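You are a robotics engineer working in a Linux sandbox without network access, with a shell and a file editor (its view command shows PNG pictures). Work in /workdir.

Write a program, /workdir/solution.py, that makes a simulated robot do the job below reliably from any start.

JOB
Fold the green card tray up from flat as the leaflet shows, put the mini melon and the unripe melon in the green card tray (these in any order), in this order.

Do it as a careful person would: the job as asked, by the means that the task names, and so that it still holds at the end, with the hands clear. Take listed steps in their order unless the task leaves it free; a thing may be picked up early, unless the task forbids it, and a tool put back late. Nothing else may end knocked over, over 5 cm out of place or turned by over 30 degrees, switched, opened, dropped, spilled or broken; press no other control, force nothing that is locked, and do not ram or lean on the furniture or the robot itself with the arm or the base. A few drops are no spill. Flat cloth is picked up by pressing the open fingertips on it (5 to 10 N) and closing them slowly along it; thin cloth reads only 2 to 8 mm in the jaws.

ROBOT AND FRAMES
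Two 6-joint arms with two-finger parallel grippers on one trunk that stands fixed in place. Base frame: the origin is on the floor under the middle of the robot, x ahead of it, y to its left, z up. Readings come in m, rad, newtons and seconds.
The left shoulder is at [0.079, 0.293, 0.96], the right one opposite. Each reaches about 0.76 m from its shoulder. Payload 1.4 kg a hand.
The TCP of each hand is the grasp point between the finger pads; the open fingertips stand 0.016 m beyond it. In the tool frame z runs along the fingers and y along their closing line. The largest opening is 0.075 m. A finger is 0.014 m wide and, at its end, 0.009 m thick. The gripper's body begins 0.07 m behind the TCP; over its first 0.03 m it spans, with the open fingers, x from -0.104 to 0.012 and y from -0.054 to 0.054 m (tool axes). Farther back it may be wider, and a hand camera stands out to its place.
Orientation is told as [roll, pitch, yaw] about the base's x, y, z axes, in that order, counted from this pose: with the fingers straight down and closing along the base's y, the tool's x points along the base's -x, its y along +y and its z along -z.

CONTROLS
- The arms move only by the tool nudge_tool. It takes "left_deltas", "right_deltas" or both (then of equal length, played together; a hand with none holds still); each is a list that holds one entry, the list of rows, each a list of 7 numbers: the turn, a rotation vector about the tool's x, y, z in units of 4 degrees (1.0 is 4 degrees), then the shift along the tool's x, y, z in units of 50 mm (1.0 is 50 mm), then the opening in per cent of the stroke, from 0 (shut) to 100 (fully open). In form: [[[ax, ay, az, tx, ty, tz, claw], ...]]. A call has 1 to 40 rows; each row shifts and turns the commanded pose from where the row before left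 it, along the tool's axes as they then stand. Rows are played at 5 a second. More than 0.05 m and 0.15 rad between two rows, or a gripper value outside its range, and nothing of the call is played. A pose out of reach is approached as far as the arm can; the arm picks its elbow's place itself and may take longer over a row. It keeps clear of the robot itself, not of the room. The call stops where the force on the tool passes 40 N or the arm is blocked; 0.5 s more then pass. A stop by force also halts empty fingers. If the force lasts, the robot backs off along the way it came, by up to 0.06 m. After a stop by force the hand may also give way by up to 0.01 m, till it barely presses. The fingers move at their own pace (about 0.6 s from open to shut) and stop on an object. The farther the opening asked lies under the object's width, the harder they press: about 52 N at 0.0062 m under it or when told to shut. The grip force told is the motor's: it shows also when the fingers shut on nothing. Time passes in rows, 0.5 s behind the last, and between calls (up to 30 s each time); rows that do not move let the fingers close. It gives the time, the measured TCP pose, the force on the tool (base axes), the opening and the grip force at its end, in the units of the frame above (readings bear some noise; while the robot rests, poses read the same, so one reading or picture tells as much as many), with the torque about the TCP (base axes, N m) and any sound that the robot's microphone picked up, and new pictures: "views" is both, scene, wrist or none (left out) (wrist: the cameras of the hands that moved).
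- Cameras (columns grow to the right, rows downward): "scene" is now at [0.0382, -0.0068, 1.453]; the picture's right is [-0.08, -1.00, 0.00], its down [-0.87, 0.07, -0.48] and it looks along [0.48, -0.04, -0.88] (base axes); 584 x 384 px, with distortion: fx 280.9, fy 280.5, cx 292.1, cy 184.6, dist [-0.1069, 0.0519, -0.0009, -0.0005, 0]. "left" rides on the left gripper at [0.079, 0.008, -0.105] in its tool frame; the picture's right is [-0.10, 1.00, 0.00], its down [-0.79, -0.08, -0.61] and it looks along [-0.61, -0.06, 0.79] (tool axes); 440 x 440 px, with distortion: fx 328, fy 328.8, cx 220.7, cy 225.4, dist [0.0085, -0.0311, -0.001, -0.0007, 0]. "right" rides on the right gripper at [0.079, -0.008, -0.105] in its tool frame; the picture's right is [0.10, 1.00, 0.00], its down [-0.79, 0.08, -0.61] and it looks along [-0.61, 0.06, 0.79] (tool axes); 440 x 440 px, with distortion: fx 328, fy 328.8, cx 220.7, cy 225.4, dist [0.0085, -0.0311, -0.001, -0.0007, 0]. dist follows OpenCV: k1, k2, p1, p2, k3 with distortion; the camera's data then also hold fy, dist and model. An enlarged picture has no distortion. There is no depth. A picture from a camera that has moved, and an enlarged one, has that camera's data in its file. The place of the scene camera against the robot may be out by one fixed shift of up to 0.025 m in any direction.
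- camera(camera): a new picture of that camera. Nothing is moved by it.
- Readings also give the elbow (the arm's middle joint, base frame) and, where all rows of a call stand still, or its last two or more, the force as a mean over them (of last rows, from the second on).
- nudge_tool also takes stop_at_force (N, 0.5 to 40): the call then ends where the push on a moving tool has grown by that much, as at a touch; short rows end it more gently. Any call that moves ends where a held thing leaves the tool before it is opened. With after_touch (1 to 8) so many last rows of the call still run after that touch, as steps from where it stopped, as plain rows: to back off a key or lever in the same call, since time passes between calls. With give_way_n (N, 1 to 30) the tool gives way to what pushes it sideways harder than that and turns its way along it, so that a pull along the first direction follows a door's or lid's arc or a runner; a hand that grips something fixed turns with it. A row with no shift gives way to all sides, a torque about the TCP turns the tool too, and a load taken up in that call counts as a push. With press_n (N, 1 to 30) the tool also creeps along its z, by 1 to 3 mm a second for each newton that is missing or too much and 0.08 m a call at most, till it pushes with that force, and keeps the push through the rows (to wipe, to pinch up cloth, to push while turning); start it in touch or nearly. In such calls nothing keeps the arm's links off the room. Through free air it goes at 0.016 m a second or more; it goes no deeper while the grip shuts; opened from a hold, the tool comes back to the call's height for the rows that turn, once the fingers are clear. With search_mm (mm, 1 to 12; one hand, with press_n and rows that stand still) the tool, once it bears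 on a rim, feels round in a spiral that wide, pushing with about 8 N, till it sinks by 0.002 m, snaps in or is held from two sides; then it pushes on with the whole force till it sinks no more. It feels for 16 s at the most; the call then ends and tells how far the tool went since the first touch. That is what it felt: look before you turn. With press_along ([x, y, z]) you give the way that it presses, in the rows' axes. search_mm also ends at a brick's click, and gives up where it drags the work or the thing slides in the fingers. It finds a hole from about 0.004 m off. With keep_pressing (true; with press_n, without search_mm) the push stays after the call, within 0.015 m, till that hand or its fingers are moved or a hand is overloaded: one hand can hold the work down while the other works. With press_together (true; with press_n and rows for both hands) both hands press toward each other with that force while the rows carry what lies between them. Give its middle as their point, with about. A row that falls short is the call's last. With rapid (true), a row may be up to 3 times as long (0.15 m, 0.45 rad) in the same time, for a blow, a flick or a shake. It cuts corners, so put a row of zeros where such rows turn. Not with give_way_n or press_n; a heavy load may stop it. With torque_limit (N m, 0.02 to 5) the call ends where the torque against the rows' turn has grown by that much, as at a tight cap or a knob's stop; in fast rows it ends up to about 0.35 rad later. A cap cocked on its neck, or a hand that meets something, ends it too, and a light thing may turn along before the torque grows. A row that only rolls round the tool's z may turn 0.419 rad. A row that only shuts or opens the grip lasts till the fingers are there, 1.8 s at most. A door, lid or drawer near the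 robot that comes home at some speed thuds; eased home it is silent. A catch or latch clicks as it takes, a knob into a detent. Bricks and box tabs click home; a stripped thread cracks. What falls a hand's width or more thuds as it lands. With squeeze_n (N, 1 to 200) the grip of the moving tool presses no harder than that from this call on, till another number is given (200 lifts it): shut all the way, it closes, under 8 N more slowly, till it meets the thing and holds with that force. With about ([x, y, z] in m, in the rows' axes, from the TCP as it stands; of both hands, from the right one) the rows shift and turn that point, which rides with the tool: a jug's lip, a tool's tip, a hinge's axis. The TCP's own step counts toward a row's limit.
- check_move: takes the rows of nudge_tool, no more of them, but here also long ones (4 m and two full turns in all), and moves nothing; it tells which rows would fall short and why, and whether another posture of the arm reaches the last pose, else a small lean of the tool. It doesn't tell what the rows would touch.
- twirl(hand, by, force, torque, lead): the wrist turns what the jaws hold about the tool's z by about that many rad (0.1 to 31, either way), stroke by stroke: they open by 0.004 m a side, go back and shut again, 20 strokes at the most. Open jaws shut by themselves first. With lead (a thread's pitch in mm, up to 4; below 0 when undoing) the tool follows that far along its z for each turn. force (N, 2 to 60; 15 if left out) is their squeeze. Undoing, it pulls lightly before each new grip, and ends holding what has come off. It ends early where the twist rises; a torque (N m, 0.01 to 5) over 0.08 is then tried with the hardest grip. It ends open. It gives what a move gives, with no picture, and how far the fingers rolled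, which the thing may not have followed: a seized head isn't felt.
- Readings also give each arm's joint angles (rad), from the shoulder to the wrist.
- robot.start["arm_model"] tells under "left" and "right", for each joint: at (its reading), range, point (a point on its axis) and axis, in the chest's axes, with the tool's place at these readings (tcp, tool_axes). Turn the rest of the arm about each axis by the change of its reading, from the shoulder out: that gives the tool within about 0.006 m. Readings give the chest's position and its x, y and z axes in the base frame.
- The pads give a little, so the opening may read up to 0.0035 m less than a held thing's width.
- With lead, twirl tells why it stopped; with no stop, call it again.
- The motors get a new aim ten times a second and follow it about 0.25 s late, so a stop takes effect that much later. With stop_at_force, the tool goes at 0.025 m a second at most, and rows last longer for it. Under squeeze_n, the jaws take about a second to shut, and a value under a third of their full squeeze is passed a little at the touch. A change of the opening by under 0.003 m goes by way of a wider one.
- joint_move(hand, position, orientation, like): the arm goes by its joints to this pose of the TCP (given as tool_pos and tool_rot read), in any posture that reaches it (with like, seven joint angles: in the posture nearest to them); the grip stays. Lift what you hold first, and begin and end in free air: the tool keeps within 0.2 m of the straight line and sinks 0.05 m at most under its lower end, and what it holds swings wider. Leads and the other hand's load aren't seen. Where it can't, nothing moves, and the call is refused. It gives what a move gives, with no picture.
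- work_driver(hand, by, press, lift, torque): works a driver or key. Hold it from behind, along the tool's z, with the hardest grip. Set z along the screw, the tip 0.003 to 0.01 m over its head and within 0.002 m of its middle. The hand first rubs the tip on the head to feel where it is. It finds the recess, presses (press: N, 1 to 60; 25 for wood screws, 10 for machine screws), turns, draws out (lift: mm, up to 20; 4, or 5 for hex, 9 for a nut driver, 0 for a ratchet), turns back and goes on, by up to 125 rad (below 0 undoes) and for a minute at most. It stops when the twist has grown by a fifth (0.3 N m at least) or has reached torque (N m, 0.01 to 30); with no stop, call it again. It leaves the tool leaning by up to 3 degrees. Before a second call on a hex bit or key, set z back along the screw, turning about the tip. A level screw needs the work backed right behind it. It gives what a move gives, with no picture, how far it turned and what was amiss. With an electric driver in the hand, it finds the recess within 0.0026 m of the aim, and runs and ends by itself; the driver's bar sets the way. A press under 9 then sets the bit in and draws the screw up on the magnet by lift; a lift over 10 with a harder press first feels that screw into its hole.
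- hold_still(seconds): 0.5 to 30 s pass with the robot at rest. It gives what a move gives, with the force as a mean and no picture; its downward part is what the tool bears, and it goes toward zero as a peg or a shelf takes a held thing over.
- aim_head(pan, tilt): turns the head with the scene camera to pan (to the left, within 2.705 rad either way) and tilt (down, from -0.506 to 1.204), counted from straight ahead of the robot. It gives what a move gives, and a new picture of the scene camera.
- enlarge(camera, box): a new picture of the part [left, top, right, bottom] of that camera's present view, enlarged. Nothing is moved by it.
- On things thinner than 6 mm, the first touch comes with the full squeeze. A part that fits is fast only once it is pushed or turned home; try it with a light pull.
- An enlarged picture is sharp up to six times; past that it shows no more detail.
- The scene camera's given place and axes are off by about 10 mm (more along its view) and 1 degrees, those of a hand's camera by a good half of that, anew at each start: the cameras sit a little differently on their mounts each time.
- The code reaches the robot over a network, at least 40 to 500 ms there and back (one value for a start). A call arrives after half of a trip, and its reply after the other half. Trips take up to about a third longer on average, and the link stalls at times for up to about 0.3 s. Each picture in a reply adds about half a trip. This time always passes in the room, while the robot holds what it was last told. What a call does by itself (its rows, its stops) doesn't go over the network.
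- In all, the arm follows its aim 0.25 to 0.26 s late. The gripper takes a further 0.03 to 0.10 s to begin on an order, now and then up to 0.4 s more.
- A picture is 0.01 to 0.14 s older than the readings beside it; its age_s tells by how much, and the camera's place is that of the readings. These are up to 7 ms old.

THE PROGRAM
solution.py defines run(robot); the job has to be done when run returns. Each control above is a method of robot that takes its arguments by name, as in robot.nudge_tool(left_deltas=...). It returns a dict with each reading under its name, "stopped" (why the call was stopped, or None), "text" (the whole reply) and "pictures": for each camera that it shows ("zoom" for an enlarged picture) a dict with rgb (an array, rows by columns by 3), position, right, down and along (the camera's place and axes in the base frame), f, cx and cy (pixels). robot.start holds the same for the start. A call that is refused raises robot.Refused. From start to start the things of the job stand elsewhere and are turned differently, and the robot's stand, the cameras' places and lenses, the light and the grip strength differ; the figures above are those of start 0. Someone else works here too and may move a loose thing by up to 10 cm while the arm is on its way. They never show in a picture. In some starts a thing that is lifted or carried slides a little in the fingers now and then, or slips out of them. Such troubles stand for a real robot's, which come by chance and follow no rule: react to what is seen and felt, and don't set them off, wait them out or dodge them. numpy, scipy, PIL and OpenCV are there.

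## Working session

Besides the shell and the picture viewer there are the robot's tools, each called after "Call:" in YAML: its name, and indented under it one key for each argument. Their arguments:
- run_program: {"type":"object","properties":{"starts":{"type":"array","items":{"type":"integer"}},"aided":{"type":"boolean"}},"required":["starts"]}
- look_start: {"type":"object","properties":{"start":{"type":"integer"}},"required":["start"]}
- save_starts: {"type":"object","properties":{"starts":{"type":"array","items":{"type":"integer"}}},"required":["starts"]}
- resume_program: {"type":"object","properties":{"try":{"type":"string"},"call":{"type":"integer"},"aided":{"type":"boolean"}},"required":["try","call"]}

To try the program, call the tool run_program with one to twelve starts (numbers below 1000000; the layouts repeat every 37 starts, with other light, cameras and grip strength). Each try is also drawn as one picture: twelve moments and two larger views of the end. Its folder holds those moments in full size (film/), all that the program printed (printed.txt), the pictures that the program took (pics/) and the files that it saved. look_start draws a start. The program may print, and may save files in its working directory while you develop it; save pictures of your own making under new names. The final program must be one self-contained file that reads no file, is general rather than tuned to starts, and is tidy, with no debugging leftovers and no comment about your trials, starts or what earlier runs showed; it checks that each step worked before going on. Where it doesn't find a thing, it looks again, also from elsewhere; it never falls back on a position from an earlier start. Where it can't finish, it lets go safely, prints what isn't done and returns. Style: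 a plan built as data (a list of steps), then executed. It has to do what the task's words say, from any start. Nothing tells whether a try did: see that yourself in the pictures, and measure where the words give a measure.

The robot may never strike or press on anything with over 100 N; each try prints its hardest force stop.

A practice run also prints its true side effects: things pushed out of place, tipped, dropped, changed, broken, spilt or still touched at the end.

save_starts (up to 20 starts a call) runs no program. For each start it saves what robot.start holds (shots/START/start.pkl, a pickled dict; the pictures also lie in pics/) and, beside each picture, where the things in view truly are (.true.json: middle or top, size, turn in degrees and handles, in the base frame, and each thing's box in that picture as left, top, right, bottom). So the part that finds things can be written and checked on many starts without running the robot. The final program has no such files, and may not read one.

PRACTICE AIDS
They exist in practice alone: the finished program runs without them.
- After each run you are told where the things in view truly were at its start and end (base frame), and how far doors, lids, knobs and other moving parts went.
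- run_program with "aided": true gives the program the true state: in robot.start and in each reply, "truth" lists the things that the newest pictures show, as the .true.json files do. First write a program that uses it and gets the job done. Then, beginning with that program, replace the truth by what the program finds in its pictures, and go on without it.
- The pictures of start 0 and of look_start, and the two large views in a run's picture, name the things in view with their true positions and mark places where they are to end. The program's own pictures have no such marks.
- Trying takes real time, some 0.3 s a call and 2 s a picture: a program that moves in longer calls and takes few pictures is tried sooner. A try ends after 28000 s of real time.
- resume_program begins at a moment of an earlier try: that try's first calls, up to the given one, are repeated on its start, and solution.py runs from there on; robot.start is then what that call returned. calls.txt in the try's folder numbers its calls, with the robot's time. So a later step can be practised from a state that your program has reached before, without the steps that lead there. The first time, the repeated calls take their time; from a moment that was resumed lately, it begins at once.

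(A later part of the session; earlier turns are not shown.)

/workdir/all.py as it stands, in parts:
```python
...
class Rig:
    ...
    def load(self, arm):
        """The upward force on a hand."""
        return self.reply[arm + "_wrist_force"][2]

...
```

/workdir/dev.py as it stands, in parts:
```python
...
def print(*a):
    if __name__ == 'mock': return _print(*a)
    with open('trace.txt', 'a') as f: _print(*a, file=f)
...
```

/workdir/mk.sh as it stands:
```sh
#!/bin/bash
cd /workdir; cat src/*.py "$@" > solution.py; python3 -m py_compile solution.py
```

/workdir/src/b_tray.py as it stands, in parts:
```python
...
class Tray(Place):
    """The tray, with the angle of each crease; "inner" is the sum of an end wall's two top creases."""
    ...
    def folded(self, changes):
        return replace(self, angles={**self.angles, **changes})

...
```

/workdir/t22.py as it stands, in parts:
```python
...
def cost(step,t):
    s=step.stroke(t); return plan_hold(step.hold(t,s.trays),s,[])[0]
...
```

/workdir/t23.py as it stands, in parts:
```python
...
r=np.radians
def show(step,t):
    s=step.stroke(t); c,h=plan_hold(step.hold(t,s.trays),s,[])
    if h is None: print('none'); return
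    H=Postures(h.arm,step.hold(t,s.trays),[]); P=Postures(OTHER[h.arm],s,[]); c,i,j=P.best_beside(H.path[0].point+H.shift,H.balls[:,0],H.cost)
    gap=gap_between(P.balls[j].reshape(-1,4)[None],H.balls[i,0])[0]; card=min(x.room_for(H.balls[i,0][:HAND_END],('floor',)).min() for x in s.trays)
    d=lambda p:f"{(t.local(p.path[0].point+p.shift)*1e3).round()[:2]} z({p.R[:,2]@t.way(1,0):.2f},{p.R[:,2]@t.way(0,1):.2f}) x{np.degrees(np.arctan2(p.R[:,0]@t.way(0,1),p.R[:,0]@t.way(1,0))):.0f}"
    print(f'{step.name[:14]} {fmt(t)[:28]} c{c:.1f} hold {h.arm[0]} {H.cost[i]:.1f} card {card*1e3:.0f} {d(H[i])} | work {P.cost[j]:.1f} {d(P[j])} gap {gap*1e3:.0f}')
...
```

```bash
cd /workdir; cat src/f_steps.py | tail -n +331; cat src/g_run.py
```

```text
    def beside_holder(self, stroke):
        """The cost of the free arm's best posture for a stroke, and that posture."""
        if not (postures := Postures(OTHER[self.holder], stroke, self.obstacles())):
            return np.inf, None
        cost, _, index = postures.best_beside(self.rig.pose(self.holder).tip[None], self.rig.balls(self.holder)[None], [0], ARM_GAP - 0.007)
        return cost, None if index is None else postures[index]

    def get_set(self, step):
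        """Sees that one hand holds the tray down for a step, and lines the other up above its stroke."""
        rig, stroke = self.rig, step.stroke(self.tray)
        cost, hold = plan_hold(step.hold(self.tray, stroke.trays), stroke, self.obstacles())
        if not self.holder or not self.beside_holder(stroke)[0] < cost + 0.6:
            self.let_go()
            if hold is None:
                raise StepFailed("the arms cannot reach that part of the tray")
            self.make_way(hold.arm, hold.ends())
            pose = replace(self.line_up(hold, lambda tray: step.hold(tray, [])), shift=hold.shift).pose(0)
            self.descend(hold.arm, pose.shifted(UP * 0.016))
            rig.move(hold.arm, [pose.shifted(-UP * 0.002)], step=0.009)
            self.holder, self.hold_force = hold.arm, 0
        if step.hold_force != self.hold_force:
            rig.bear_down(self.holder, step.hold_force)
            self.hold_force = step.hold_force
        _, posture = self.beside_holder(step.stroke(self.tray))
        if posture is None:
            raise StepFailed("the free arm finds no posture for its stroke")
        return self.line_up(posture, step.stroke)

    def set_before(self, posture):
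        """Sets the fingertips a little before the start of a stroke. One that starts near the table is fitted
        to its felt height; gives that posture, and whether the table was felt."""
        first = posture.path[0]
        start = posture.pose(0).shifted(-first.lead * 0.014)
        if first.point[2] > TABLE + 0.005:
            self.descend(posture.arm, start)
            return posture, False
        self.descend(posture.arm, start.shifted(UP * 0.016))
        start = start.shifted(UP * (TABLE - first.point[2]))
        height = self.rig.touch_down(posture.arm, start, 0.009)
        return posture.shifted(UP * (height - start.p[2] if height else 0)), bool(height)

    def push_through(self, step, spare=0, **options):
        """Runs a step's stroke, but for so many waypoints at its end."""
        posture, _ = self.set_before(self.get_set(step))
        arm, first, start = posture.arm, posture.path[0], posture.pose(0)
        run_up = [pushing(arm, start.shifted(first.lead * 0.014 * (t - 1)), first.force * t) for t in (0.33, 0.67)]
        self.expect(step)
        self.rig.move(arm, run_up + posture.aims()[:len(posture.path) - spare], **options)
        self.note("pushed", arm)
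        return posture

    def expect(self, step):
        self.tray = self.tray.folded({crease: np.radians(angle) for crease, angle in step.result.items()})

    def withdraw(self, step, arm, way, **options):
        """Takes the hand off the card, and looks what has become of it."""
        self.rig.move(arm, way, step=0.015, **options)
        self.look_back(arm, step.creases())

    def lift_edge(self, step):
        """Where no table is felt the fingertips go lower; if its edge then was in their way, the tray is slid from it."""
        posture, on_table = self.set_before(self.get_set(step))
        posture = posture if on_table else posture.shifted(-UP * 0.006)
        rig, arm, lead, start = self.rig, posture.arm, posture.path[0].lead, posture.pose(0)
        rig.move(arm, [pushing(arm, start.shifted(-lead * before), lead * push - UP * down)
                       for before, push, down in [(0.009, 1, 2), (0.004, 3, 2), (0, 5, 3), (0, 8, 3), (0, 10, 3), (0, 10, 1)]])
        beyond = lead @ (rig.pose(arm).tip - start.tip)
        self.note(f"at edge {beyond * 1e3:.0f} dz {posture.shift[2] * 1e3:.0f} {on_table}", arm)
        if beyond < 0.02:
            self.expect(step)
            rig.move(arm, posture.shifted(lead * max(beyond - 0.002, 0)).aims())
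            self.note("lifted", arm)
        here = Pose(rig.pose(arm).p, posture.R)
        self.withdraw(step, arm, [here.shifted(UP * 0.004), here.shifted(UP * 0.012 - lead * 0.036)])
        if not on_table and not step.done(self):
            places = (self.tray.shifted(lead * by) for by in (0.035, -0.03))
            if goal := next(filter(self.may_stand, places), None):
                self.drag(goal)

    def fold_wall(self, step):
        """The wall is taken on until its ears bear on the flaps, and held there so that the crease takes a set.
        What the hand trails by past upright is made up; a wall that has stood before is pressed harder."""
        force, last = FOLD_FORCES[int(max(self.tray.degrees(*crease) for crease in step.result) > 60)], -SPARE_WAYPOINTS - 1
        posture = self.push_through(step, SPARE_WAYPOINTS + 5)
        rig, arm, out = self.rig, posture.arm, -posture.path[0].lead
        posture = posture.shifted(-out * np.clip((rig.pose(arm).tip - posture.pose(last - 5).tip) @ out - 0.002, 0, 0.012))
        rig.move(arm, posture.aims()[last - 4:last + 1])
        while last < -1 and rig.load(arm) < force:
            last += 1
            rig.move(arm, [posture.aims()[last]])
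        self.note(f"pushed {last}", arm)
        rig.wait(CREASE_SECONDS)
        self.withdraw(step, arm, [posture.pose(last).shifted(UP * up + out * off) for up, off in ((0.015, 0.012), (0.035, 0.035), (0.06, 0.05))])

    def turn_ear(self, step):
        posture = self.push_through(step)
        self.rig.wait(CREASE_SECONDS)
        inward = posture.path[-1].lead
        self.withdraw(step, posture.arm, [posture.pose(index) for index in range(len(posture.path) - 1, -1, -2) if posture.path[index].lead @ inward > 0])

    def nudge(self, step):
        posture = self.push_through(step)
        self.withdraw(step, posture.arm, [posture.pose(0).shifted(-posture.path[0].lead * 0.012)])

    def raise_flap(self, step):
        posture = self.push_through(step)
        self.rig.wait(CREASE_SECONDS)
        out = -posture.path[0].lead
        self.withdraw(step, posture.arm, [posture.pose(-1).shifted(UP * up + out * off) for up, off in ((0.01, 0.04), (0.035, 0.06))])

    def roll_flap(self, step):
        """Rolls the inner wall down. Then the holding hand lets go, so that the tray can settle between the jaws."""
        rig, out = self.rig, self.tray.way(step.end, 0)
        afresh = self.tray.degrees("inner", step.end) < ROLLED_BEFORE
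        posture = self.push_through(step, squeeze_n=FULL_SQUEEZE if afresh else LIGHT_SQUEEZE)
        arm, last, holder, self.holder = posture.arm, posture.pose(-1), self.holder, None
        rig.play(holder, [rig.told[holder].shifted(UP * 0.02)], step=0.007)
        self.seat_tabs(step.end, arm, last.shifted(out * (last.opening - 0.008) / 2).opened(0.0))
        home, here = self.clicks[step.end] > 0, rig.pose(arm).p
        clear = Pose(here, last.R, 0.035) if home else Pose(here + out * 0.008, last.R, FULL_OPENING)
        rig.move(arm, [clear] * 4, squeeze_n=FULL_SQUEEZE)
        rig.move(arm, [clear.shifted(UP * 0.07)], step=0.015)
        self.look_back(arm, () if home else step.creases())
        if self.tray.closed(step.end):
            self.press_rim(step.end, arm, Pose(np.array([*here[:2], last.p[2] + TABLE + OUTER + CARD - last.tip[2] + posture.shift[2]]), last.R))

    def seat_tabs(self, end, arm, shut):
        """A hard pinch lifts the tabs over the floor and brings them above their slots; a light one, slid down, draws
        them in. The slots are narrow, so this is tried with several squeezes, till the tabs click."""
        rig, before, inward = self.rig, self.rig.clicks - self.clicks[end], self.tray.way(-end, 0)
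        for attempt, (pinch, *slides) in enumerate(TAB_SQUEEZES):
            if attempt:
                rig.play(arm, [Pose(rig.pose(arm).p, shut.R, 0.018)] * 3 + [shut.opened(0.018)])
            raised_a_little = shut.shifted(UP * 0.003)
            rig.play(arm, [raised_a_little.shifted(inward * 0.004 * (not attempt))] * 2 + [raised_a_little] * 3, squeeze_n=pinch)
            self.note("pinched", arm)
            for squeeze, depth in zip(slides, (0.008, 0.012)):
                rig.play(arm, [rig.told[arm]] * 3 + [shut.shifted(-UP * depth)] * 3, step=0.003, squeeze_n=squeeze)
                self.note("pressed", arm)
                self.clicks[end] = rig.clicks - before
                if self.clicks[end] >= 2:
                    return

    def press_rim(self, end, arm, rim):
        """Presses on the top of an end wall, to drive its tabs all the way down."""
        rig, before, above = self.rig, self.rig.clicks, rim.shifted(UP * 0.024)
        rig.move(arm, [rig.told[arm].opened(0.0)] * 3)
        self.descend(arm, above)
        rig.play(arm, [rim, *[pushing(arm, rim, -UP * RIM_FORCE)] * 4], step=0.006)
        self.note("pressed rim", arm)
        rig.move(arm, [above], step=0.012)
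        self.rise(arm, 0.05)
        self.clicks[end] += rig.clicks - before

    # ---- the melons

    def holds(self, arm):
        """Whether a hand has a melon in its jaws."""
        if self.held and self.rig.pose(self.held.arm).opening < 0.035:
            self.held = None
        return bool(self.held) and self.held.arm == arm

    def carries(self, name):
        return any(map(self.holds, ARMS)) and self.held.name == name

    def in_tray(self, name):
        return name in self.melons and (np.abs(self.tray.local(self.melons[name].centre)) < [HALF_LENGTH - 0.02, HALF_WIDTH - 0.012, 0.055]).all()

    def too_far(self, name):
        """Whether a melon lies on the rest, out of easy reach."""
        return bool(self.rest and name in self.melons) and self.rest.bears(self.melons[name]) and self.melons[name].beyond_reach() > 0

    def look_closely(self, name, arm, within, retreat):
        """Looks at a melon with the hand's camera, and gives how far that shifts it; if it is not about where it was, the hand goes back."""
        planned = self.melons[name]
        seen = min((melon for melon, _ in find_melons(self.eyes.hand(arm)).values()), key=lambda melon: length(melon.centre - planned.centre), default=None)
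        if not seen or length(seen.centre - planned.centre) > within:
            self.rig.move(arm, [retreat], step=0.015)
            raise Moved(f"the {name} is not where it was")
        self.melons[name] = seen
        return seen.centre - planned.centre

    def slide_rest(self, shift, name=None):
        """Slides the rest along the table. The fingertips are aimed by a melon that lies on it, if one is named."""
        rig = self.rig
        _, posture = plan_alone([(arm, rest_slide(self.rest, shift, arm)) for arm in ARMS], [self.tray, *self.obstacles(self.rest)])
        if not posture:
            raise StepFailed("no hand can reach the melons' rest")
        arm, lookout = posture.arm, posture.pose(0).shifted(-posture.R[:, 2] * 0.09).opened(FULL_OPENING)
        self.travel(arm, lookout)
        found = self.look_closely(name, arm, 0.035, lookout) if name else np.zeros(3)
        posture = posture.shifted(found * [1, 1, 0] - self.eyes.hand_error(arm))
        rig.move(arm, [lookout.opened(0.0)] * 3)
        rig.move(arm, [posture.pose(0).shifted(UP * 0.012 - posture.R[:, 2] * back) for back in (0.04, 0, 0)], step=0.015)
        self.note("above rest", arm)
        rig.move(arm, posture.aims(), step=0.007)
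        self.note("slid", arm)
        rig.move(arm, [Pose(rig.pose(arm).p + UP * 0.01, posture.R)], step=0.01)
        self.rise(arm, 0.07)
        self.find_rest(self.rest.shifted(shift))

    def draw_rest(self, step):
        """Draws the rest nearer, by as little as brings the melons on it within easy reach."""
        self.let_go()
        self.find_melon(step.melon)
        self.find_rest(self.rest)
        if not self.too_far(step.melon):
            return
        borne = [melon for melon in self.melons.values() if self.rest.bears(melon)]
        outline = np.array([self.rest.at(u * REST_LONG, v * REST_WIDE) for u, v in product(np.linspace(-1, 1, 5), SIDES)])

        def allowed(shift):
            rooms = [thing.room_for(np.pad(outline + shift, ((0, 0), (0, 1)))).min() for thing in (self.tray, self.leaflet)]
            return min(rooms) > 0.03 and all(self.inland(self.rest.at(side * 0.05, 0) + shift) > 0.015 for side in SIDES)

        def want(shift):
            return max(0, *(melon.shifted(shift).beyond_reach() + 0.025 for melon in borne)) + 0.2 * length(shift)

        shifts = [heading(angle) * by for angle in np.radians(np.arange(110, 251, 10)) for by in np.arange(0.02, 0.14, 0.01)]
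        if (shift := min(filter(allowed, shifts), key=want, default=None)) is None:
            raise StepFailed("there is no room for the rest")
        self.slide_rest(shift, step.melon)
        self.find_melon(step.melon)

    def rest_astray(self):
        return self.rest_home.at(0, 0) - self.rest.at(0, 0) if self.rest else np.zeros(3)

    def return_rest(self, _):
        self.find_rest(self.rest)
        self.slide_rest(self.rest_astray())

    def plan_grasp(self, name, arms, like=None):
        """A grasp of a melon where the hand's readings would have it."""
        melon = self.melons[name]
        choices = [(arm, melon_grasp(melon.shifted(-self.eyes.hand_error(arm)), arm, short, like)) for arm in arms for short in (0, 0.005, 0.01, 0.016)]
        ground = Ground(melon.centre[2] - self.eyes.hand_error(arms[0])[2] - 0.031)
        return plan_alone(choices, [ground, self.tray, *self.obstacles(melon, self.rest)])[1]

    def pick_melon(self, step):
        """Closes in on a melon in stages, looking at it anew at each."""
        rig, name = self.rig, step.melon
        self.let_go()
        self.find_melon(name)
        if self.in_tray(name):
            return
        if not (posture := self.plan_grasp(name, ARMS)):
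            raise StepFailed(f"no hand can reach the {name}")
        arm = posture.arm
        self.travel(arm, posture.pose(0))
        for stage in (1, 2, 3):
            self.look_closely(name, arm, 0.06 / stage, posture.pose(0))
            posture = self.plan_grasp(name, [arm], posture.R) or posture
            lag = rig.told[arm].p - rig.pose(arm).p
            rig.move(arm, [posture.pose(index).shifted(lag) for index in (stage - 1, stage)], step=0.01)
            self.note(f"stage {stage} lag {(lag * 1e3).round()} now {((posture.pose(stage).p - rig.pose(arm).p) @ posture.R * 1e3).round()}", arm)
        if length(posture.pose(3).p - rig.pose(arm).p) > 0.011:
            rig.move(arm, [posture.pose(1)], step=0.01)
            raise StepFailed(f"the fingers did not get round the {name}")
        grip = posture.pose(-1).shifted(lag)
        rig.move(arm, [grip], step=0.002)
        rig.move(arm, [grip.opened(0.0)] * 5, squeeze_n=MELON_SQUEEZE)
        axis = heading(self.melons.pop(name).yaw) @ posture.R
        self.held = Held(name, arm, rig.pose(arm).opening, posture.path[-1].short, np.arctan(axis[2] / axis[0]))
        self.note("gripped", arm)
        self.rise(arm, 0.05)
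        self.note("risen", arm)

    def lay_melon(self, step):
        """Sets the held melon down on the tray's floor, and looks whether it lies there."""
        rig, held, arm = self.rig, self.held, self.held.arm

        def stroke(tray, u, spin):
            melon = Melon(tray.at(u, 0, CARD + MELON_WIDE + 0.003), tray.yaw + spin)
            room = min([tray.room_for(melon.balls(), ["floor"]).min(), *(thing.room_for(melon.balls()).min() for thing in self.obstacles())])
            return melon_lay(tray, melon, held, 100 * max(0.02 - room, 0) + 20 * (room < 0.002))

        makers = [partial(stroke, u=u, spin=spin) for u in (-0.075, -0.055, 0.055, 0.075) for spin in np.arange(12) * np.pi / 6]
        (_, posture), maker = min(((plan_alone([(arm, maker(self.tray))], self.obstacles()), maker) for maker in makers),
                                  key=lambda option: option[0][0])
        if posture is None:
            raise StepFailed("the hand cannot get into the tray")
        self.make_way(arm, posture.ends())
        posture = self.line_up(posture, maker)
        pose = posture.pose(-1)
        self.descend(arm, pose.shifted(UP * 0.025).opened(0.0))
        height = rig.touch_down(arm, pose.opened(0.0), 0.018)
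        posture = posture.shifted(UP * ((height or rig.pose(arm).p[2]) - pose.p[2]))
        self.note(f"laid {posture.shift[2] * 1e3:.0f}", arm)
        pose = posture.pose(-1)
        rig.move(arm, [pose.opened(0.0)] + [pose.opened(held.width + more) for more in (0.004, 0.008, 0.014)], squeeze_n=FULL_SQUEEZE)
        self.held = None
        rig.move(arm, [posture.pose(0)], step=0.012)
        self.look_back(arm)
        self.find_melon(held.name)


# ------------------------------------------------------------------ the plan

@dataclass(eq=False)
class Step:
    """One step: its action, the test that it is done, and for a fold its stroke, its hold and the angles it should leave.

    A step that is not needed only tidies up for the next, and is passed over when its tries are spent.
    """
    name: str
    action: Callable
    done: Callable
    stroke: Callable = None
    hold: Callable = None
    result: dict = field(default_factory=dict)
    also_moves: tuple = ()
    hold_force: float = 18
    end: int = 0
    melon: str = ""
    tries: int = 4
    needed: bool = True

    def creases(self):
        return (*self.result, *self.also_moves)


WALL_NAMES, END_NAMES = {-1: "near", 1: "far"}, {-1: "left", 1: "right"}


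def wall_steps(side, inland):
    wall, name = ("wall", side), f"the {WALL_NAMES[side]} long wall"

    def hold(tray, trays):
        return wall_hold(tray, side, trays)

    fold = Step(f"fold {name}", Job.fold_wall, lambda job: job.tray.degrees(*wall) > 72, lambda tray: wall_fold(tray, side), hold,
                {wall: 86, ("ear", -1, side): -12, ("ear", 1, side): -12}, hold_force=24)
    return (Step(f"lift {name}", Job.lift_edge, lambda job: job.tray.degrees(*wall) > 8, lambda tray: edge_lift(tray, wall, inland), hold, {wall: 18}, hold_force=24, tries=6),
            [fold, replace(fold, name=f"crease {name} again", done=lambda job: job.tray.degrees(*wall) > 81, tries=2, needed=False)])


def end_steps(end, inland):
    """The steps that turn an end's ears in, and those that close the end over them."""
    outer, inner, name = ("outer", end), ("inner", end), f"the {END_NAMES[end]} end"
    walls, ears = [("wall", side) for side in SIDES], [("ear", end, side) for side in SIDES]

    def hold(tray, trays):
        return end_hold(tray, end, trays)

    def rolled(job):
        return job.tray.closed(end)

    def lifted(job):
        start, rising, *_ = job.tray.panels()[inner]
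        return rolled(job) or (start + INNER * rising)[2] > TABLE + 0.01

    def ear_steps(side):
        ear, wall, ear_name = ("ear", end, side), ("wall", side), f"the {WALL_NAMES[side]} ear of {name}"
        turn_in = Step(f"turn in {ear_name}", Job.turn_ear, lambda job: rolled(job) or job.tray.degrees(*ear) > 70,
                       lambda tray: ear_turn(tray, end, side), hold, {ear: 87}, (wall,))
        return (turn_in,
                replace(turn_in, name=f"square {ear_name}", done=lambda job: rolled(job) or job.tray.degrees(*ear) > 81, tries=2, needed=False),
                Step(f"straighten the {WALL_NAMES[side]} long wall", Job.nudge, lambda job: rolled(job) or job.tray.degrees(*wall) > 84,
                     lambda tray: wall_nudge(tray, side), hold, {wall: 86}, tries=2, needed=False))

    turn_in, square, straighten = zip(*map(ear_steps, SIDES))
    roll = Step(f"roll the inner wall of {name} over", Job.roll_flap, rolled, lambda tray: flap_roll(tray, end), hold,
                {outer: 90, inner: 180}, hold_force=15, end=end)
    return [turn_in[0], square[0], turn_in[1], square[1]], [
        *turn_in, *square, *straighten,
        Step(f"lift the flap of {name}", Job.lift_edge, lifted, lambda tray: edge_lift(tray, outer, inland), hold, {outer: 6, inner: 6}, hold_force=22, tries=6),
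        Step(f"raise the outer wall of {name}", Job.raise_flap, lambda job: job.tray.degrees(*outer) > 24, lambda tray: flap_raise(tray, end),
             hold, {outer: 50, inner: 10}, (*walls, *ears)),
        roll, replace(roll, name=f"seat the tabs of {name}", done=lambda job: job.clicks[end] >= 2, tries=2, needed=False)]


def melon_steps(name):
    return [Step(f"draw the {name} nearer on its rest", Job.draw_rest, lambda job: not job.too_far(name), melon=name, tries=3, needed=False),
            Step(f"pick up the {name}", Job.pick_melon, lambda job: job.in_tray(name) or job.carries(name), melon=name, tries=6),
            Step(f"lay the {name} in the tray", Job.lay_melon, lambda job: job.in_tray(name), melon=name, tries=6)]


def make_plan(job):
    """The stages in the leaflet's order. Within a stage, the first step that is not done is the next."""
    (lift_near, fold_near), (lift_far, fold_far) = (wall_steps(side, job.inland) for side in SIDES)
    (left_ears, close_left), (right_ears, close_right) = (end_steps(end, job.inland) for end in SIDES)
    nearest_first = sorted(MELONS, key=lambda name: length(job.melons[name].centre - ARM_BASE["right"]) if name in job.melons else np.inf)
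    hemmed_in = job.effort([lift_near], job.better_place([lift_near, fold_near[0]]) or job.tray) > 3.6 ** 2
    return [("raise the long walls", [lift_far, *fold_far, lift_near, *fold_near] if hemmed_in else [lift_far, lift_near, *fold_near, *fold_far]),
            ("turn the ears in", [replace(step, tries=2, needed=False) for step in left_ears] + right_ears),
            ("close the right end", close_right),
            ("close the left end", close_left),
            ("put the melons in the tray", [step for name in nearest_first for step in melon_steps(name)]),
            ("put the melons' rest back", [Step("slide the rest back", Job.return_rest, lambda job: length(job.rest_astray()) < 0.022)])]


def do_stage(job, steps, later):
    """Works through a stage, and backs off, looks and tries again where a step goes wrong. At its end the tray is looked over."""
    tries = Counter()

    def next_step():
        return next((step for step in steps if not step.done(job) and (step.needed or tries[step] < step.tries)), None)

    while step := next_step():
        if tries[step] >= step.tries:
            raise StepFailed(f"could not {step.name}")
        tries[step] += 1
        try:
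            if step.stroke:
                ahead = [fold for fold in steps + later * bool(job.handles()) if fold.stroke and fold.needed and not fold.done(job)]
                job.make_room(list(dict.fromkeys([step, *ahead])))
            job.begin(step)
            step.action(job, step)
            if step.stroke and not next_step():
                job.inspect()
        except Moved as trouble:
            job.note(f"MOVED {trouble}", "left")
            tries[step] -= 0.75
        except StepFailed as trouble:
            print(f"Trouble in trying to {step.name}: {trouble}")
            job.back_off()
            with suppress(StepFailed):
                job.look(ARMS, list(dict.fromkeys([*step.creases(), *job.tray.loose_creases()])))


def run(robot):
    job, plan = JOB(robot), [("the whole job", [])]
    try:
        job.survey()
        plan = make_plan(job)
        while plan:
            do_stage(job, plan[0][1], [step for _, steps in plan[1:] for step in steps])
            plan.pop(0)
    except StepFailed as trouble:
        print(f"Stopped: {trouble}. Not done: {'; '.join(title for title, _ in plan)}.")
    job.back_off()
```

```bash
cd /workdir; cat mock.py; cat e9.py
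```

```text
"""Kinematic smoke test: python3 mock.py START [-v].  Strokes are assumed to work, the eyes are faked (-e: real eyes on the start pictures)."""
import os; os.environ['OMP_NUM_THREADS']=os.environ['OPENBLAS_NUM_THREADS']='1'
import sys, json, pickle, time, io, contextlib, numpy as np
G = {'__name__': 'mock'}; import types; sys.modules['mock'] = types.ModuleType('mock'); exec(compile(open('/workdir/solution.py').read(), 'solution.py', 'exec'), G); globals().update({k: v for k, v in G.items() if not k.startswith('__') and k != 'print'})
class Refused(Exception): pass
class Robot:
    Refused = Refused
    def __init__(s, N):
        s.start = pickle.load(open(f'/workdir/shots/{N}/start.pkl', 'rb')); s.clock = 0; s.calls = 0; s.N = N; s.least = 0; s.heard = ''
        s.things = {t['name'].replace('green card tray ', ''): t for c in ('scene', 'left', 'right') for t in json.load(open(f'/workdir/shots/{N}/pics/000_{c}.true.json'))['things']}
        s.P = {a: Pose(np.array(s.start[a+'_tool_pos']), Rotation.from_euler('xyz', s.start[a+'_tool_rot']).as_matrix() @ TOOL_DOWN, .075) for a in ARMS}
    def reply(s, stopped=None, **k):
        s.calls += 1; r = dict(stopped=stopped, text='', clock=s.clock, heard=s.heard, **k); s.heard = ''
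        for a, P in s.P.items():
            P = P.shifted(UP * max(0, TABLE - P.tip[2]))
            q = joints_for(a, P)
            if joint_room(q) < -0.03:
                far = 0
                while np.isnan(q).any(): P = P.shifted(-.002 * unit(P.p - ARM_BASE[a])); q = joints_for(a, P); far += 2
                print('   MOCK out of range', a, far or q.round(2))
            r.update({a+'_tool_pos': list(P.p), a+'_tool_rot': list(Rotation.from_matrix(P.R @ TOOL_DOWN).as_euler('xyz')), a+'_gripper_width': max(P.opening, s.least),
                      a+'_joint angles': list(np.insert(q, 2, 0)), a+'_wrist_force': [0, 0, 3000 * max(0, TABLE - s.P[a].tip[2]) + 9 * (s.least > 0 and P.p[2] < TABLE + .036)], a+'_finger_force': 0})
        return r
    def nudge_tool(s, squeeze_n=None, **k):
        s.clock += .7
        if squeeze_n: s.least = .053 * (squeeze_n == MELON_SQUEEZE)
        for a in ARMS:
            for row in k.get(a+'_deltas', [[]])[0]:
                row = np.array(row); P = s.P[a]; s.clock += .2
                assert len(k[a+'_deltas'][0]) <= 40 and length(row[3:6]) <= 1 and length(row[:3])*np.radians(4) <= .15 and np.isfinite(row).all(), row
                s.P[a] = P = Pose(P.p + P.R @ row[3:6]*.05, P.R @ turn(row[:3]*np.radians(4)), row[6]*.00075)
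        return s.reply()
    def joint_move(s, hand, position, **k): s.clock += 1; s.P[hand] = Pose(np.array(position), s.P[hand].R, s.P[hand].opening); return s.reply()
    def hold_still(s, seconds): s.clock += seconds; return s.reply()
    def camera(s, camera): return s.reply(pictures={camera: s.start['pictures'][camera]})
    def enlarge(s, camera, box): return s.reply(pictures={'zoom': s.start['pictures'][camera]})
class MockJob(DevJob):
    def __init__(s, robot):
        DevJob.__init__(s, robot); T = robot.things; e = s.eyes
        s.true = {k: Melon(np.array(T[k]['centre']), np.radians(T[k]['yaw'])) for k in MELONS}
        if '-e' in sys.argv: return
        e.hand = e.scene = lambda *a: e.whole_scene
        V = replace(e.whole_scene, error=np.zeros(6))
        e.calibrate = lambda arms, hands: Sighting(tray_from_truth(T), [V]*7, np.full(7, 99), np.full(7, 99))
        e.sight = lambda tray, arms, *a: Sighting(tray, [V]*(1+len(arms)), np.full(1, 99), np.full(1, 99))
        G['find_leaflet'] = lambda *a: Leaflet(*pickle.load(open('/workdir/leaf.pkl', 'rb'))[robot.N % 37])
        a, b = (m.centre for m in s.true.values()); s.true_rest = Rest(*((a + b)/2)[:2], np.arctan2(*(b - a)[1::-1])); G['find_rest'] = lambda *a: s.true_rest
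        G['find_melons'] = lambda *a: {k: (m, 1) for k, m in s.true.items() if not (s.held and s.held.name == k)}
    def note(s, tag, arm):
        if tag == 'pressed': s.rig.clicks += 2
        if tag.startswith('laid'): s.true[s.held.name] = Melon(s.rig.pose(arm).p + s.rig.pose(arm).R[:, 2] * s.held.short + UP * .014, np.arctan2(*s.rig.pose(arm).R[1::-1, 0]))
        DevJob.note(s, tag, arm)
    def slide_rest(s, shift, name=None):
        on = [k for k, m in s.true.items() if s.rest.bears(m)]; old = s.true_rest; s.true_rest = old.shifted(shift); print(f'MOCK slide {length(shift)*1e3:.0f}')
        try: DevJob.slide_rest(s, shift, name)
        except StepFailed: s.true_rest = old; raise
        for k in on: s.true[k] = s.true[k].shifted(shift)
    def get_set(s, step):
        stroke = step.stroke(s.tray); s.costs.append(plan_hold(step.hold(s.tray, stroke.trays), stroke, s.obstacles())[0]); return DevJob.get_set(s, step)
    costs = []
G['JOB'] = MockJob; G['pushing'] = lambda arm, pose, force: pose
def one(N):
    R = Robot(N); out = io.StringIO(); t0 = time.process_time(); MockJob.costs = []
    with contextlib.redirect_stdout(out):
        try: G['run'](R)
        except Exception: import traceback; print('Trouble', traceback.format_exc()[-700:].replace('\n', '\nTrouble '))
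    text = out.getvalue(); t = tray_from_truth(R.things)
    if '-v' not in sys.argv: text = ' ; '.join(dict.fromkeys(l.replace('Trouble in trying to', '!')[:150].split('drag ')[-1] for l in text.split('\n') if any(w in l for w in ('Trouble', 'Stopped', 'MOCK', 'drag'))))
    return f"{N} {fmt(t)[:18]} {R.clock:.0f}s cpu {time.process_time()-t0:.0f} costs {' '.join(f'{c:.0f}' for c in MockJob.costs)} {text}"
if __name__ == '__main__':
    from multiprocessing import Pool
    Ns = [int(a) for a in sys.argv[1:] if a[0] != '-'] or range(37)
    for line in Pool(2).imap(one, Ns): print(line, flush=True)
def make_plan(melons):
    return [("melon", [replace(step, tries=2) for step in melon_steps(name)]) for name in melons]
```

```bash
cd /workdir; cat t22.py; cat t23.py; cat vlib.py | head -60; nproc; uptime
```

```text
import os; os.environ['OMP_NUM_THREADS']=os.environ['OPENBLAS_NUM_THREADS']='1'
from vlib import *
inl=lambda p:.05
(ln,fn),(lf,ff)=(wall_steps(s,inl) for s in SIDES)
def cost(step,t):
    s=step.stroke(t); return plan_hold(step.hold(t,s.trays),s,[])[0]
def row(a):
    yaw,y=a; out=[]
    for x in(.34,.38,.42,.46,.5):
        t=Tray(x,y,np.radians(yaw)); r=np.radians
        c=[cost(lf,t),cost(ff[0],t.folded({('wall',1):r(15)})),cost(ln,t.folded({('wall',1):r(88)})),cost(fn[0],t.folded({('wall',1):r(88),('wall',-1):r(20)}))]
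        out.append(''.join('-' if v>9 else str(int(round(v))) for v in c))
    return f'{yaw} y{y:+.2f} '+' '.join(out)
if __name__=='__main__':
    from multiprocessing import Pool
    for l in Pool(2).imap(row,[(yaw,y) for yaw in(-112,-97,-85,-60,-40) for y in(0,.06,.12,.18,.24)]): print(l,flush=True)
from t22 import *
r=np.radians
def show(step,t):
    s=step.stroke(t); c,h=plan_hold(step.hold(t,s.trays),s,[])
    if h is None: print('none'); return
    H=Postures(h.arm,step.hold(t,s.trays),[]); P=Postures(OTHER[h.arm],s,[]); c,i,j=P.best_beside(H.path[0].point+H.shift,H.balls[:,0],H.cost)
    gap=gap_between(P.balls[j].reshape(-1,4)[None],H.balls[i,0])[0]; card=min(x.room_for(H.balls[i,0][:HAND_END],('floor',)).min() for x in s.trays)
    d=lambda p:f"{(t.local(p.path[0].point+p.shift)*1e3).round()[:2]} z({p.R[:,2]@t.way(1,0):.2f},{p.R[:,2]@t.way(0,1):.2f}) x{np.degrees(np.arctan2(p.R[:,0]@t.way(0,1),p.R[:,0]@t.way(1,0))):.0f}"
    print(f'{step.name[:14]} {fmt(t)[:28]} c{c:.1f} hold {h.arm[0]} {H.cost[i]:.1f} card {card*1e3:.0f} {d(H[i])} | work {P.cost[j]:.1f} {d(P[j])} gap {gap*1e3:.0f}')
if __name__=='__main__':
  for yaw in(-55,-40,-25):
    t=Tray(.41,.06,r(yaw))
    show(fn[0],t.folded({('wall',1):r(88),('wall',-1):r(20)})); show(fn[0],t.folded({('wall',1):r(15),('wall',-1):r(20)})); show(ff[0],t.folded({('wall',-1):r(88),('wall',1):r(15)})); show(ln,t.folded({('wall',1):r(88)}))
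import sys, glob, json, pickle, time, types
src=''.join(open(f).read() for f in sorted(glob.glob('/workdir/src/*.py')))+open('/workdir/dev.py').read()
G={'__name__':'mock'}; sys.modules['mock']=types.ModuleType('mock'); exec(compile(src,'all.py','exec'),G); open('/workdir/all.py','w').write(src)
globals().update({k:v for k,v in G.items() if not k.startswith('__') and k!='print'})
def load(path):
    j=json.load(open(path[:-4]+'.json')); j['rgb']=cv2.imread(path)[...,::-1].copy(); return j
def things(n): return {t['name'].replace('green card tray ',''):t for c in('scene','left','right') for t in json.load(open(f'/workdir/shots/{n}/pics/000_{c}.true.json'))['things']}
def start(n): return pickle.load(open(f'/workdir/shots/{n}/start.pkl','rb'))
def picture_of(view):
    g=view.ratios[...,2]; r=g-view.ratios[...,0]; b=r-view.ratios[...,1]
    return np.clip(np.exp(np.dstack([b,g,r]))-6,0,255).astype('u1')
def overlay(view,tray,scale=1,text=''):
    im=cv2.resize(picture_of(view),None,fx=scale,fy=scale)
    ch,px,nr,sc=MODEL.borders(tray,view); off,hid=border_offsets(view,px,nr,sc,.006)
    for p,o,h in zip(px,off,hid):
        c=(0,255,255) if abs(o)<.0015 else (255,128,0) if h else (0,0,255)
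        cv2.circle(im,tuple((((p+.5)*scale-.5)*8).astype(int)),10,c,-1,cv2.LINE_AA,3)
    cv2.putText(im,text,(4,16),0,.5,(255,255,255),1); return im
def montage(ims,cols,out='/workdir/v/a.png'):
    H=max(i.shape[0] for i in ims); W=max(i.shape[1] for i in ims); ims=[np.pad(i,((0,H-i.shape[0]),(0,W-i.shape[1]),(0,0))) for i in ims]
    ims+=[ims[0]*0]*(-len(ims)%cols); cv2.imwrite(out,np.vstack([np.hstack(ims[i:i+cols]) for i in range(0,len(ims),cols)]))
def pose_of(r,arm): return Pose(np.array(r[arm+'_tool_pos']),Rotation.from_euler('xyz',r[arm+'_tool_rot']).as_matrix()@TOOL_DOWN,r[arm+'_gripper_width'])
def log_of(run):
    L=[]
    for p in sorted(glob.glob(f'/workdir/runs/{run}/log*.pkl')):
        f=open(p,'rb')
        while True:
            try: L.append(pickle.load(f))
            except Exception: break
    return L
def decode(p): return {**p,'rgb':cv2.imdecode(np.frombuffer(p['rgb'],'u1'),1)}
def shots_of(run,L=None):
    """call number -> (camera, picture, reply)"""
    return {it[1]:(it[3]['camera'],it[5],it[4]) for it in L or log_of(run) if it[0]=='call' and it[5]}
def show(run,ns,cols=4,scale=1):
    S=shots_of(run); ims=[]
    for n in ns:
        im=cv2.resize(decode(S[n][1])['rgb'][...,::-1],None,fx=scale,fy=scale,interpolation=cv2.INTER_AREA).copy(); cv2.putText(im,f'{n} {S[n][0]}',(4,16),0,.5,(255,255,255),1); ims.append(im)
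    return ims
def balls_of(r): return np.vstack([arm_balls(a,np.delete(r[a+'_joint angles'],2),r[a+'_gripper_width']) for a in ARMS])
def scene_view(n):
    st=start(n); T=things(n); true=tray_from_truth(T); pic=st['pictures']['scene']; v=View.of(pic,colour_cast(pic),np.full(6,.02)).with_robot(balls_of(st))
    _,e=refine(true,np.full(13,1e-5),[v],[first_error(true,v,(.06,.06,.1))],[.03,.02,.012,.008,.005,.003]); return v.moved(e[0])
2
 19:10:13 up  2:42,  0 users,  load average: 0.40, 0.87, 1.00
```

```bash
cd /workdir; ./mk.sh dev.py; (time python3 mock.py 1 -v) > m1.out 2>&1; grep -v '^   \(aim\|SEE\)' m1.out | cut -c1-200 | head -150
```

```text
1 (0.430,0.161,-91)  716s cpu 323 costs 1 3 6 4 2 2 1 2 1 0 0 0 0 0    melons m [ 0.648 -0.127  0.772] u [ 0.568 -0.185  0.772]
   rest (0.608,-0.156,36) None
leaflet [0.639 0.169] -2 False
== #14 28s lift the far long wall
   hold [  0. -26.] posture l at [ -0. 132.   0.] z(-0.00,0.10) x-0
   at edge 0 dz -0 True l [ -0. 141.   0.] F[0. 0. 0.] w0.0
   lifted l [ -0. 119.  42.] F[0. 0. 0.] w0.0
== #31 drag to (0.370,0.161,-91) W
== #43 90s fold the far long wall
   hold [ 85. -26.] posture l at [ 35. 130.   2.] z(0.36,-0.22) x5
   pushed l [35. 60. 47.] F[0. 0. 0.] w0.0
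   pushed -1 l [35. 32. 17.] F[0. 0. 0.] w0.0
== #67 drag to (0.460,0.161,-81) W
== #79 169s lift the near long wall
   hold [-45.  13.] posture r at [  50. -132.    0.] z(-0.25,-0.10) x-1
   at edge 0 dz -3 True r [  50. -142.    0.] F[0. 0. 0.] w0.0
   lifted r [  50. -119.   42.] F[0. 0. 0.] w0.0
== #97 209s fold the near long wall
   hold [-45.  13.] posture r at [  35. -130.    2.] z(-0.36,0.22) x35
   pushed r [ 35. -62.  47.] F[0. 0. 0.] w0.0
   pushed -1 r [ 35. -34.  17.] F[0. 0. 0.] w0.0
== #117 252s turn in the near ear of the left end
   hold [80.  0.] posture l at [-169.  -83.   33.] z(0.17,0.00) x-15
   pushed l [-88. -45.  51.] F[0. 0. 0.] w0.0
== #130 286s turn in the far ear of the left end
   hold [80.  0.] posture l at [-169.   83.   33.] z(0.00,0.00) x-0
   pushed l [-88.  46.  49.] F[0. 0. 0.] w0.0
== #137 309s turn in the near ear of the right end
   hold [-40.   0.] posture r at [169. -83.  33.] z(-0.32,-0.00) x-163
   pushed r [ 88. -45.  52.] F[0. 0. 0.] w0.0
== #153 drag to (0.400,0.131,-91) W
== #164 375s turn in the far ear of the right end
   hold [-40.   0.] posture r at [169.  83.  33.] z(-0.32,-0.00) x-147
   pushed r [87. 47. 53.] F[0. 0. 0.] w0.0
== #181 420s lift the flap of the right end
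   hold [-0.  0.] posture r at [253.   0.   0.] z(0.10,-0.00) x-90
   at edge 0 dz -0 True r [262.   0.   0.] F[0. 0. 0.] w0.0
   lifted r [220.   0.  89.] F[0. 0. 0.] w0.0
== #198 451s raise the outer wall of the right end
   hold [-40.   0.] posture r at [252.  -0.   5.] z(-0.20,-0.00) x-119
   pushed r [108.   0. 101.] F[0. 0. 0.] w0.0
== #216 487s roll the inner wall of the right end over
   hold [-80.   0.] posture r at [199.  -0.  90.] z(0.00,0.00) x-90
   pushed r [109.   0.  26.] F[0. 0. 0.] w31.3
   pinched r [121.   0.  29.] F[0. 0. 0.] w0.0
   pressed r [121.   0.  18.] F[0. 0. 0.] w0.0
   pressed rim r [121.   0.  66.] F[0. 0. 0.] w0.0
== #242 540s lift the flap of the left end
   hold [40. -0.] posture l at [-253.   -0.    0.] z(-0.10,0.00) x-90
   at edge -0 dz -0 True l [-262.    0.    0.] F[0. 0. 0.] w0.0
   lifted l [-220.    0.   89.] F[0. 0. 0.] w0.0
== #259 569s raise the outer wall of the left end
   hold [40. -0.] posture l at [-252.    0.    5.] z(0.19,0.19) x-31
   pushed l [-108.    0.  103.] F[0. 0. 0.] w0.0
== #272 598s roll the inner wall of the left end over
   hold [80. -0.] posture l at [-199.    0.   90.] z(0.00,0.00) x-90
   pushed l [-109.    0.   26.] F[0. 0. 0.] w31.3
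   pinched l [-121.    0.   29.] F[0. 0. 0.] w0.0
   pressed l [-121.    0.   18.] F[0. 0. 0.] w0.0
   pressed rim l [-121.    0.   66.] F[0. 0. 0.] w0.0
== #299 650s pick up the unripe melon
   melons m [ 0.648 -0.127  0.772] u [ 0.568 -0.185  0.772]
   grasp r short 0 tilt 18 slope 3 skew 6
   close [0. 0. 0.] False
   grasp r short 0 tilt 18 slope 3 skew 6
   stage 1 lag [-0.  0.  0.] now [0. 0. 0.] r [306. 164.  71.] F[0. 0. 0.] w75.0
   close [0. 0. 0.] False
   grasp r short 0 tilt 18 slope 3 skew 6
   stage 2 lag [-0.  0.  0.] now [0. 0. 0.] r [310. 171.  45.] F[0. 0. 0.] w75.0
   close [0. 0. 0.] False
   grasp r short 0 tilt 18 slope 3 skew 6
   stage 3 lag [-0.  0.  0.] now [0. 0. 0.] r [316. 178.  19.] F[0. 0. 0.] w75.0
   gripped r [316. 178.  19.] F[0. 0. 9.] w53.0
   risen r [316. 178.  69.] F[0. 0. 0.] w53.0
== #306 662s lay the unripe melon in the tray
   laid -0 r [50.  0. 18.] F[0. 0. 9.] w53.0
   melons m [ 0.648 -0.127  0.772] u [0.399 0.076 0.787]
== #316 683s pick up the mini melon
   melons m [ 0.648 -0.127  0.772] u [0.399 0.076 0.787]
   grasp r short 5 tilt 25 slope 17 skew 2
   close [0. 0. 0.] False
   grasp r short 5 tilt 25 slope 17 skew 2
   stage 1 lag [-0.  0.  0.] now [-0. -0. -0.] r [247. 236.  75.] F[0. 0. 0.] w75.0
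   close [0. 0. 0.] False
   grasp r short 5 tilt 25 slope 17 skew 2
   stage 2 lag [-0.  0.  0.] now [-0. -0. -0.] r [250. 247.  50.] F[0. 0. 0.] w75.0
   close [0. 0. 0.] False
   grasp r short 5 tilt 25 slope 17 skew 2
   stage 3 lag [-0.  0.  0.] now [-0. -0. -0.] r [253. 259.  25.] F[0. 0. 0.] w75.0
   gripped r [255. 257.  24.] F[0. 0. 0.] w53.0
   risen r [255. 257.  74.] F[0. 0. 0.] w53.0
== #323 699s lay the mini melon in the tray
Trouble in trying to lay the mini melon in the tray: the hand cannot get into the tray
== #326 702s lay the mini melon in the tray
Trouble in trying to lay the mini melon in the tray: the hand cannot get into the tray
== #328 705s lay the mini melon in the tray
Trouble in trying to lay the mini melon in the tray: the hand cannot get into the tray
== #330 707s lay the mini melon in the tray
Trouble in trying to lay the mini melon in the tray: the hand cannot get into the tray
== #332 709s lay the mini melon in the tray
Trouble in trying to lay the mini melon in the tray: the hand cannot get into the tray
== #334 711s lay the mini melon in the tray
Trouble in trying to lay the mini melon in the tray: the hand cannot get into the tray
Stopped: could not lay the mini melon in the tray. Not done: put the melons in the tray; put the melons' rest back.


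real	5m33.100s
user	5m11.786s
sys	0m12.793s
```

```bash
cd /workdir; cat > t27.py <<'E'
from t23 import *
def row(a):
    yaw,y=a; out=[]
    for x in(.35,.39,.43,.47,.51):
        t=Tray(x,y,np.radians(yaw))
        c=[cost(ln,t.folded({('wall',1):r(15)})),cost(ln,t.folded({('wall',1):r(88)}))]
        out.append('/'.join('  -' if v>9 else f'{v:.1f}' for v in c))
    return f'{yaw} y{y:+.2f} '+'  '.join(out)
if __name__=='__main__':
    from multiprocessing import Pool
    for l in Pool(2).imap(row,[(yaw,y) for yaw in(-105,-91,-80,-70) for y in(-.06,0,.06,.12,.18)]): print(l,flush=True)
    for y in (0,.06,.16):
      for w in (15,88): show(ln,Tray(.43,y,r(-91)).folded({('wall',1):r(w)}))
E
python3 t27.py; python3 - <<'E'
import pickle,json,numpy as np
L=pickle.load(open('/workdir/leaf.pkl','rb'))
for n in (1,6,8,10,19,26,32,13):
    T={t['name']:t for c in('scene','left','right') for t in json.load(open(f'/workdir/shots/{n}/pics/000_{c}.true.json'))['things']}
    t=T['green card tray']; print(n,np.round(t['centre'][:2],2),round(t['yaw']),'leaf',L[n][0][:2].round(2),'rest',T.get('melon rest',{}).get('centre'))
E
```

```text
-105 y-0.06 6.2/  -  1.7/7.1  1.7/6.9  3.8/6.6  4.3/6.1
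-105 y+0.00 2.4/7.8  2.1/5.9  1.4/5.8  3.3/5.8  4.1/6.6
-105 y+0.06 3.0/6.5  2.1/5.6  2.3/5.4  3.4/5.8  4.2/7.6
-105 y+0.12 4.3/6.5  2.1/5.5  3.2/5.8  4.2/7.5  8.5/  -
-105 y+0.18 6.2/6.6  3.4/6.7  5.6/7.9  8.9/  -    -/  -
-91 y-0.06   -/  -  3.1/6.6  3.2/6.3  3.9/6.2  5.2/7.2
-91 y+0.00   -/  -  3.7/7.9  3.5/7.5  3.7/7.4  5.7/  -
-91 y+0.06   -/  -  3.0/6.5  3.1/6.2  3.8/6.1  5.2/7.2
-91 y+0.12   -/  -  2.7/6.0  3.5/5.6  4.2/5.6  4.9/7.7
-91 y+0.18   -/  -  2.8/5.9  4.0/5.6  4.3/8.1    -/  -
-80 y-0.06 4.4/  -  2.9/5.6  3.5/5.6  4.2/6.8  5.5/8.0
-80 y+0.00 4.1/  -  2.7/6.8  3.9/6.0  4.4/6.7  5.4/7.1
-80 y+0.06   -/  -  2.2/7.7  3.7/7.4  3.6/7.7  3.6/7.4
-80 y+0.12   -/  -  3.4/6.5  3.1/6.9  3.4/6.3  4.1/6.2
-80 y+0.18   -/  -  2.9/5.9  3.0/5.8  4.4/6.1  6.5/  -
-70 y-0.06 2.3/5.9  1.5/5.0  1.8/5.4  2.5/5.4  4.0/6.9
-70 y+0.00 1.5/6.1  1.6/5.6  1.7/5.0  2.0/5.3  3.2/5.8
-70 y+0.06 1.8/6.8  1.7/6.2  1.5/6.0  2.3/5.2  3.0/5.6
-70 y+0.12 5.9/  -  1.5/8.1  2.2/6.9  2.6/5.2  3.4/6.0
-70 y+0.18 5.9/  -  2.5/6.5  3.4/6.4  3.0/5.7  3.6/6.0
lift the near  (0.430,0.000,-91) W0,15  c3.5 hold l 1.0 card 22 [-85.  26.] z(0.14,-0.21) x2 | work 0.6 [ -25. -132.] z(-0.25,-0.10) x-1 gap 43
lift the near  (0.430,0.000,-91) W0,88  c7.5 hold l 1.2 card 12 [-85.  13.] z(0.00,-0.21) x-0 | work 0.6 [  25. -132.] z(-0.25,-0.10) x-1 gap 48
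lift the near  (0.430,0.060,-91) W0,15  c3.1 hold l 0.5 card 22 [-85.  26.] z(0.14,-0.21) x2 | work 0.6 [ -25. -132.] z(-0.25,-0.10) x-1 gap 42
lift the near  (0.430,0.060,-91) W0,88  c6.2 hold l 1.0 card 12 [-45.  13.] z(0.00,-0.21) x-0 | work 0.6 [  50. -132.] z(-0.25,-0.10) x-1 gap 41
lift the near  (0.430,0.160,-91) W0,15  c3.7 hold l 0.5 card 30 [-45.  26.] z(0.14,-0.21) x2 | work 0.6 [  25. -132.] z(-0.25,-0.10) x-1 gap 42
lift the near  (0.430,0.160,-91) W0,88  c5.6 hold l 0.5 card 12 [-45.  13.] z(0.00,-0.21) x-0 | work 0.6 [  50. -132.] z(-0.25,-0.10) x-1 gap 41
1 [0.43 0.16] -91 leaf [0.64 0.17] rest None
6 [0.48 0.21] -82 leaf [0.73 0.37] rest None
8 [0.5 0.2] -97 leaf [0.75 0.33] rest [0.495, -0.304, 0.744]
10 [0.46 0.22] -101 leaf [0.82 0.3 ] rest [0.477, -0.251, 0.744]
19 [0.52 0.26] -112 leaf [0.72 0.41] rest [0.567, -0.171, 0.744]
26 [0.47 0.19] -79 leaf [0.71 0.19] rest None
32 [0.46 0.2 ] -105 leaf [0.72 0.26] rest [0.483, -0.257, 0.744]
13 [0.3  0.15] -58 leaf [0.41 0.27] rest None
```

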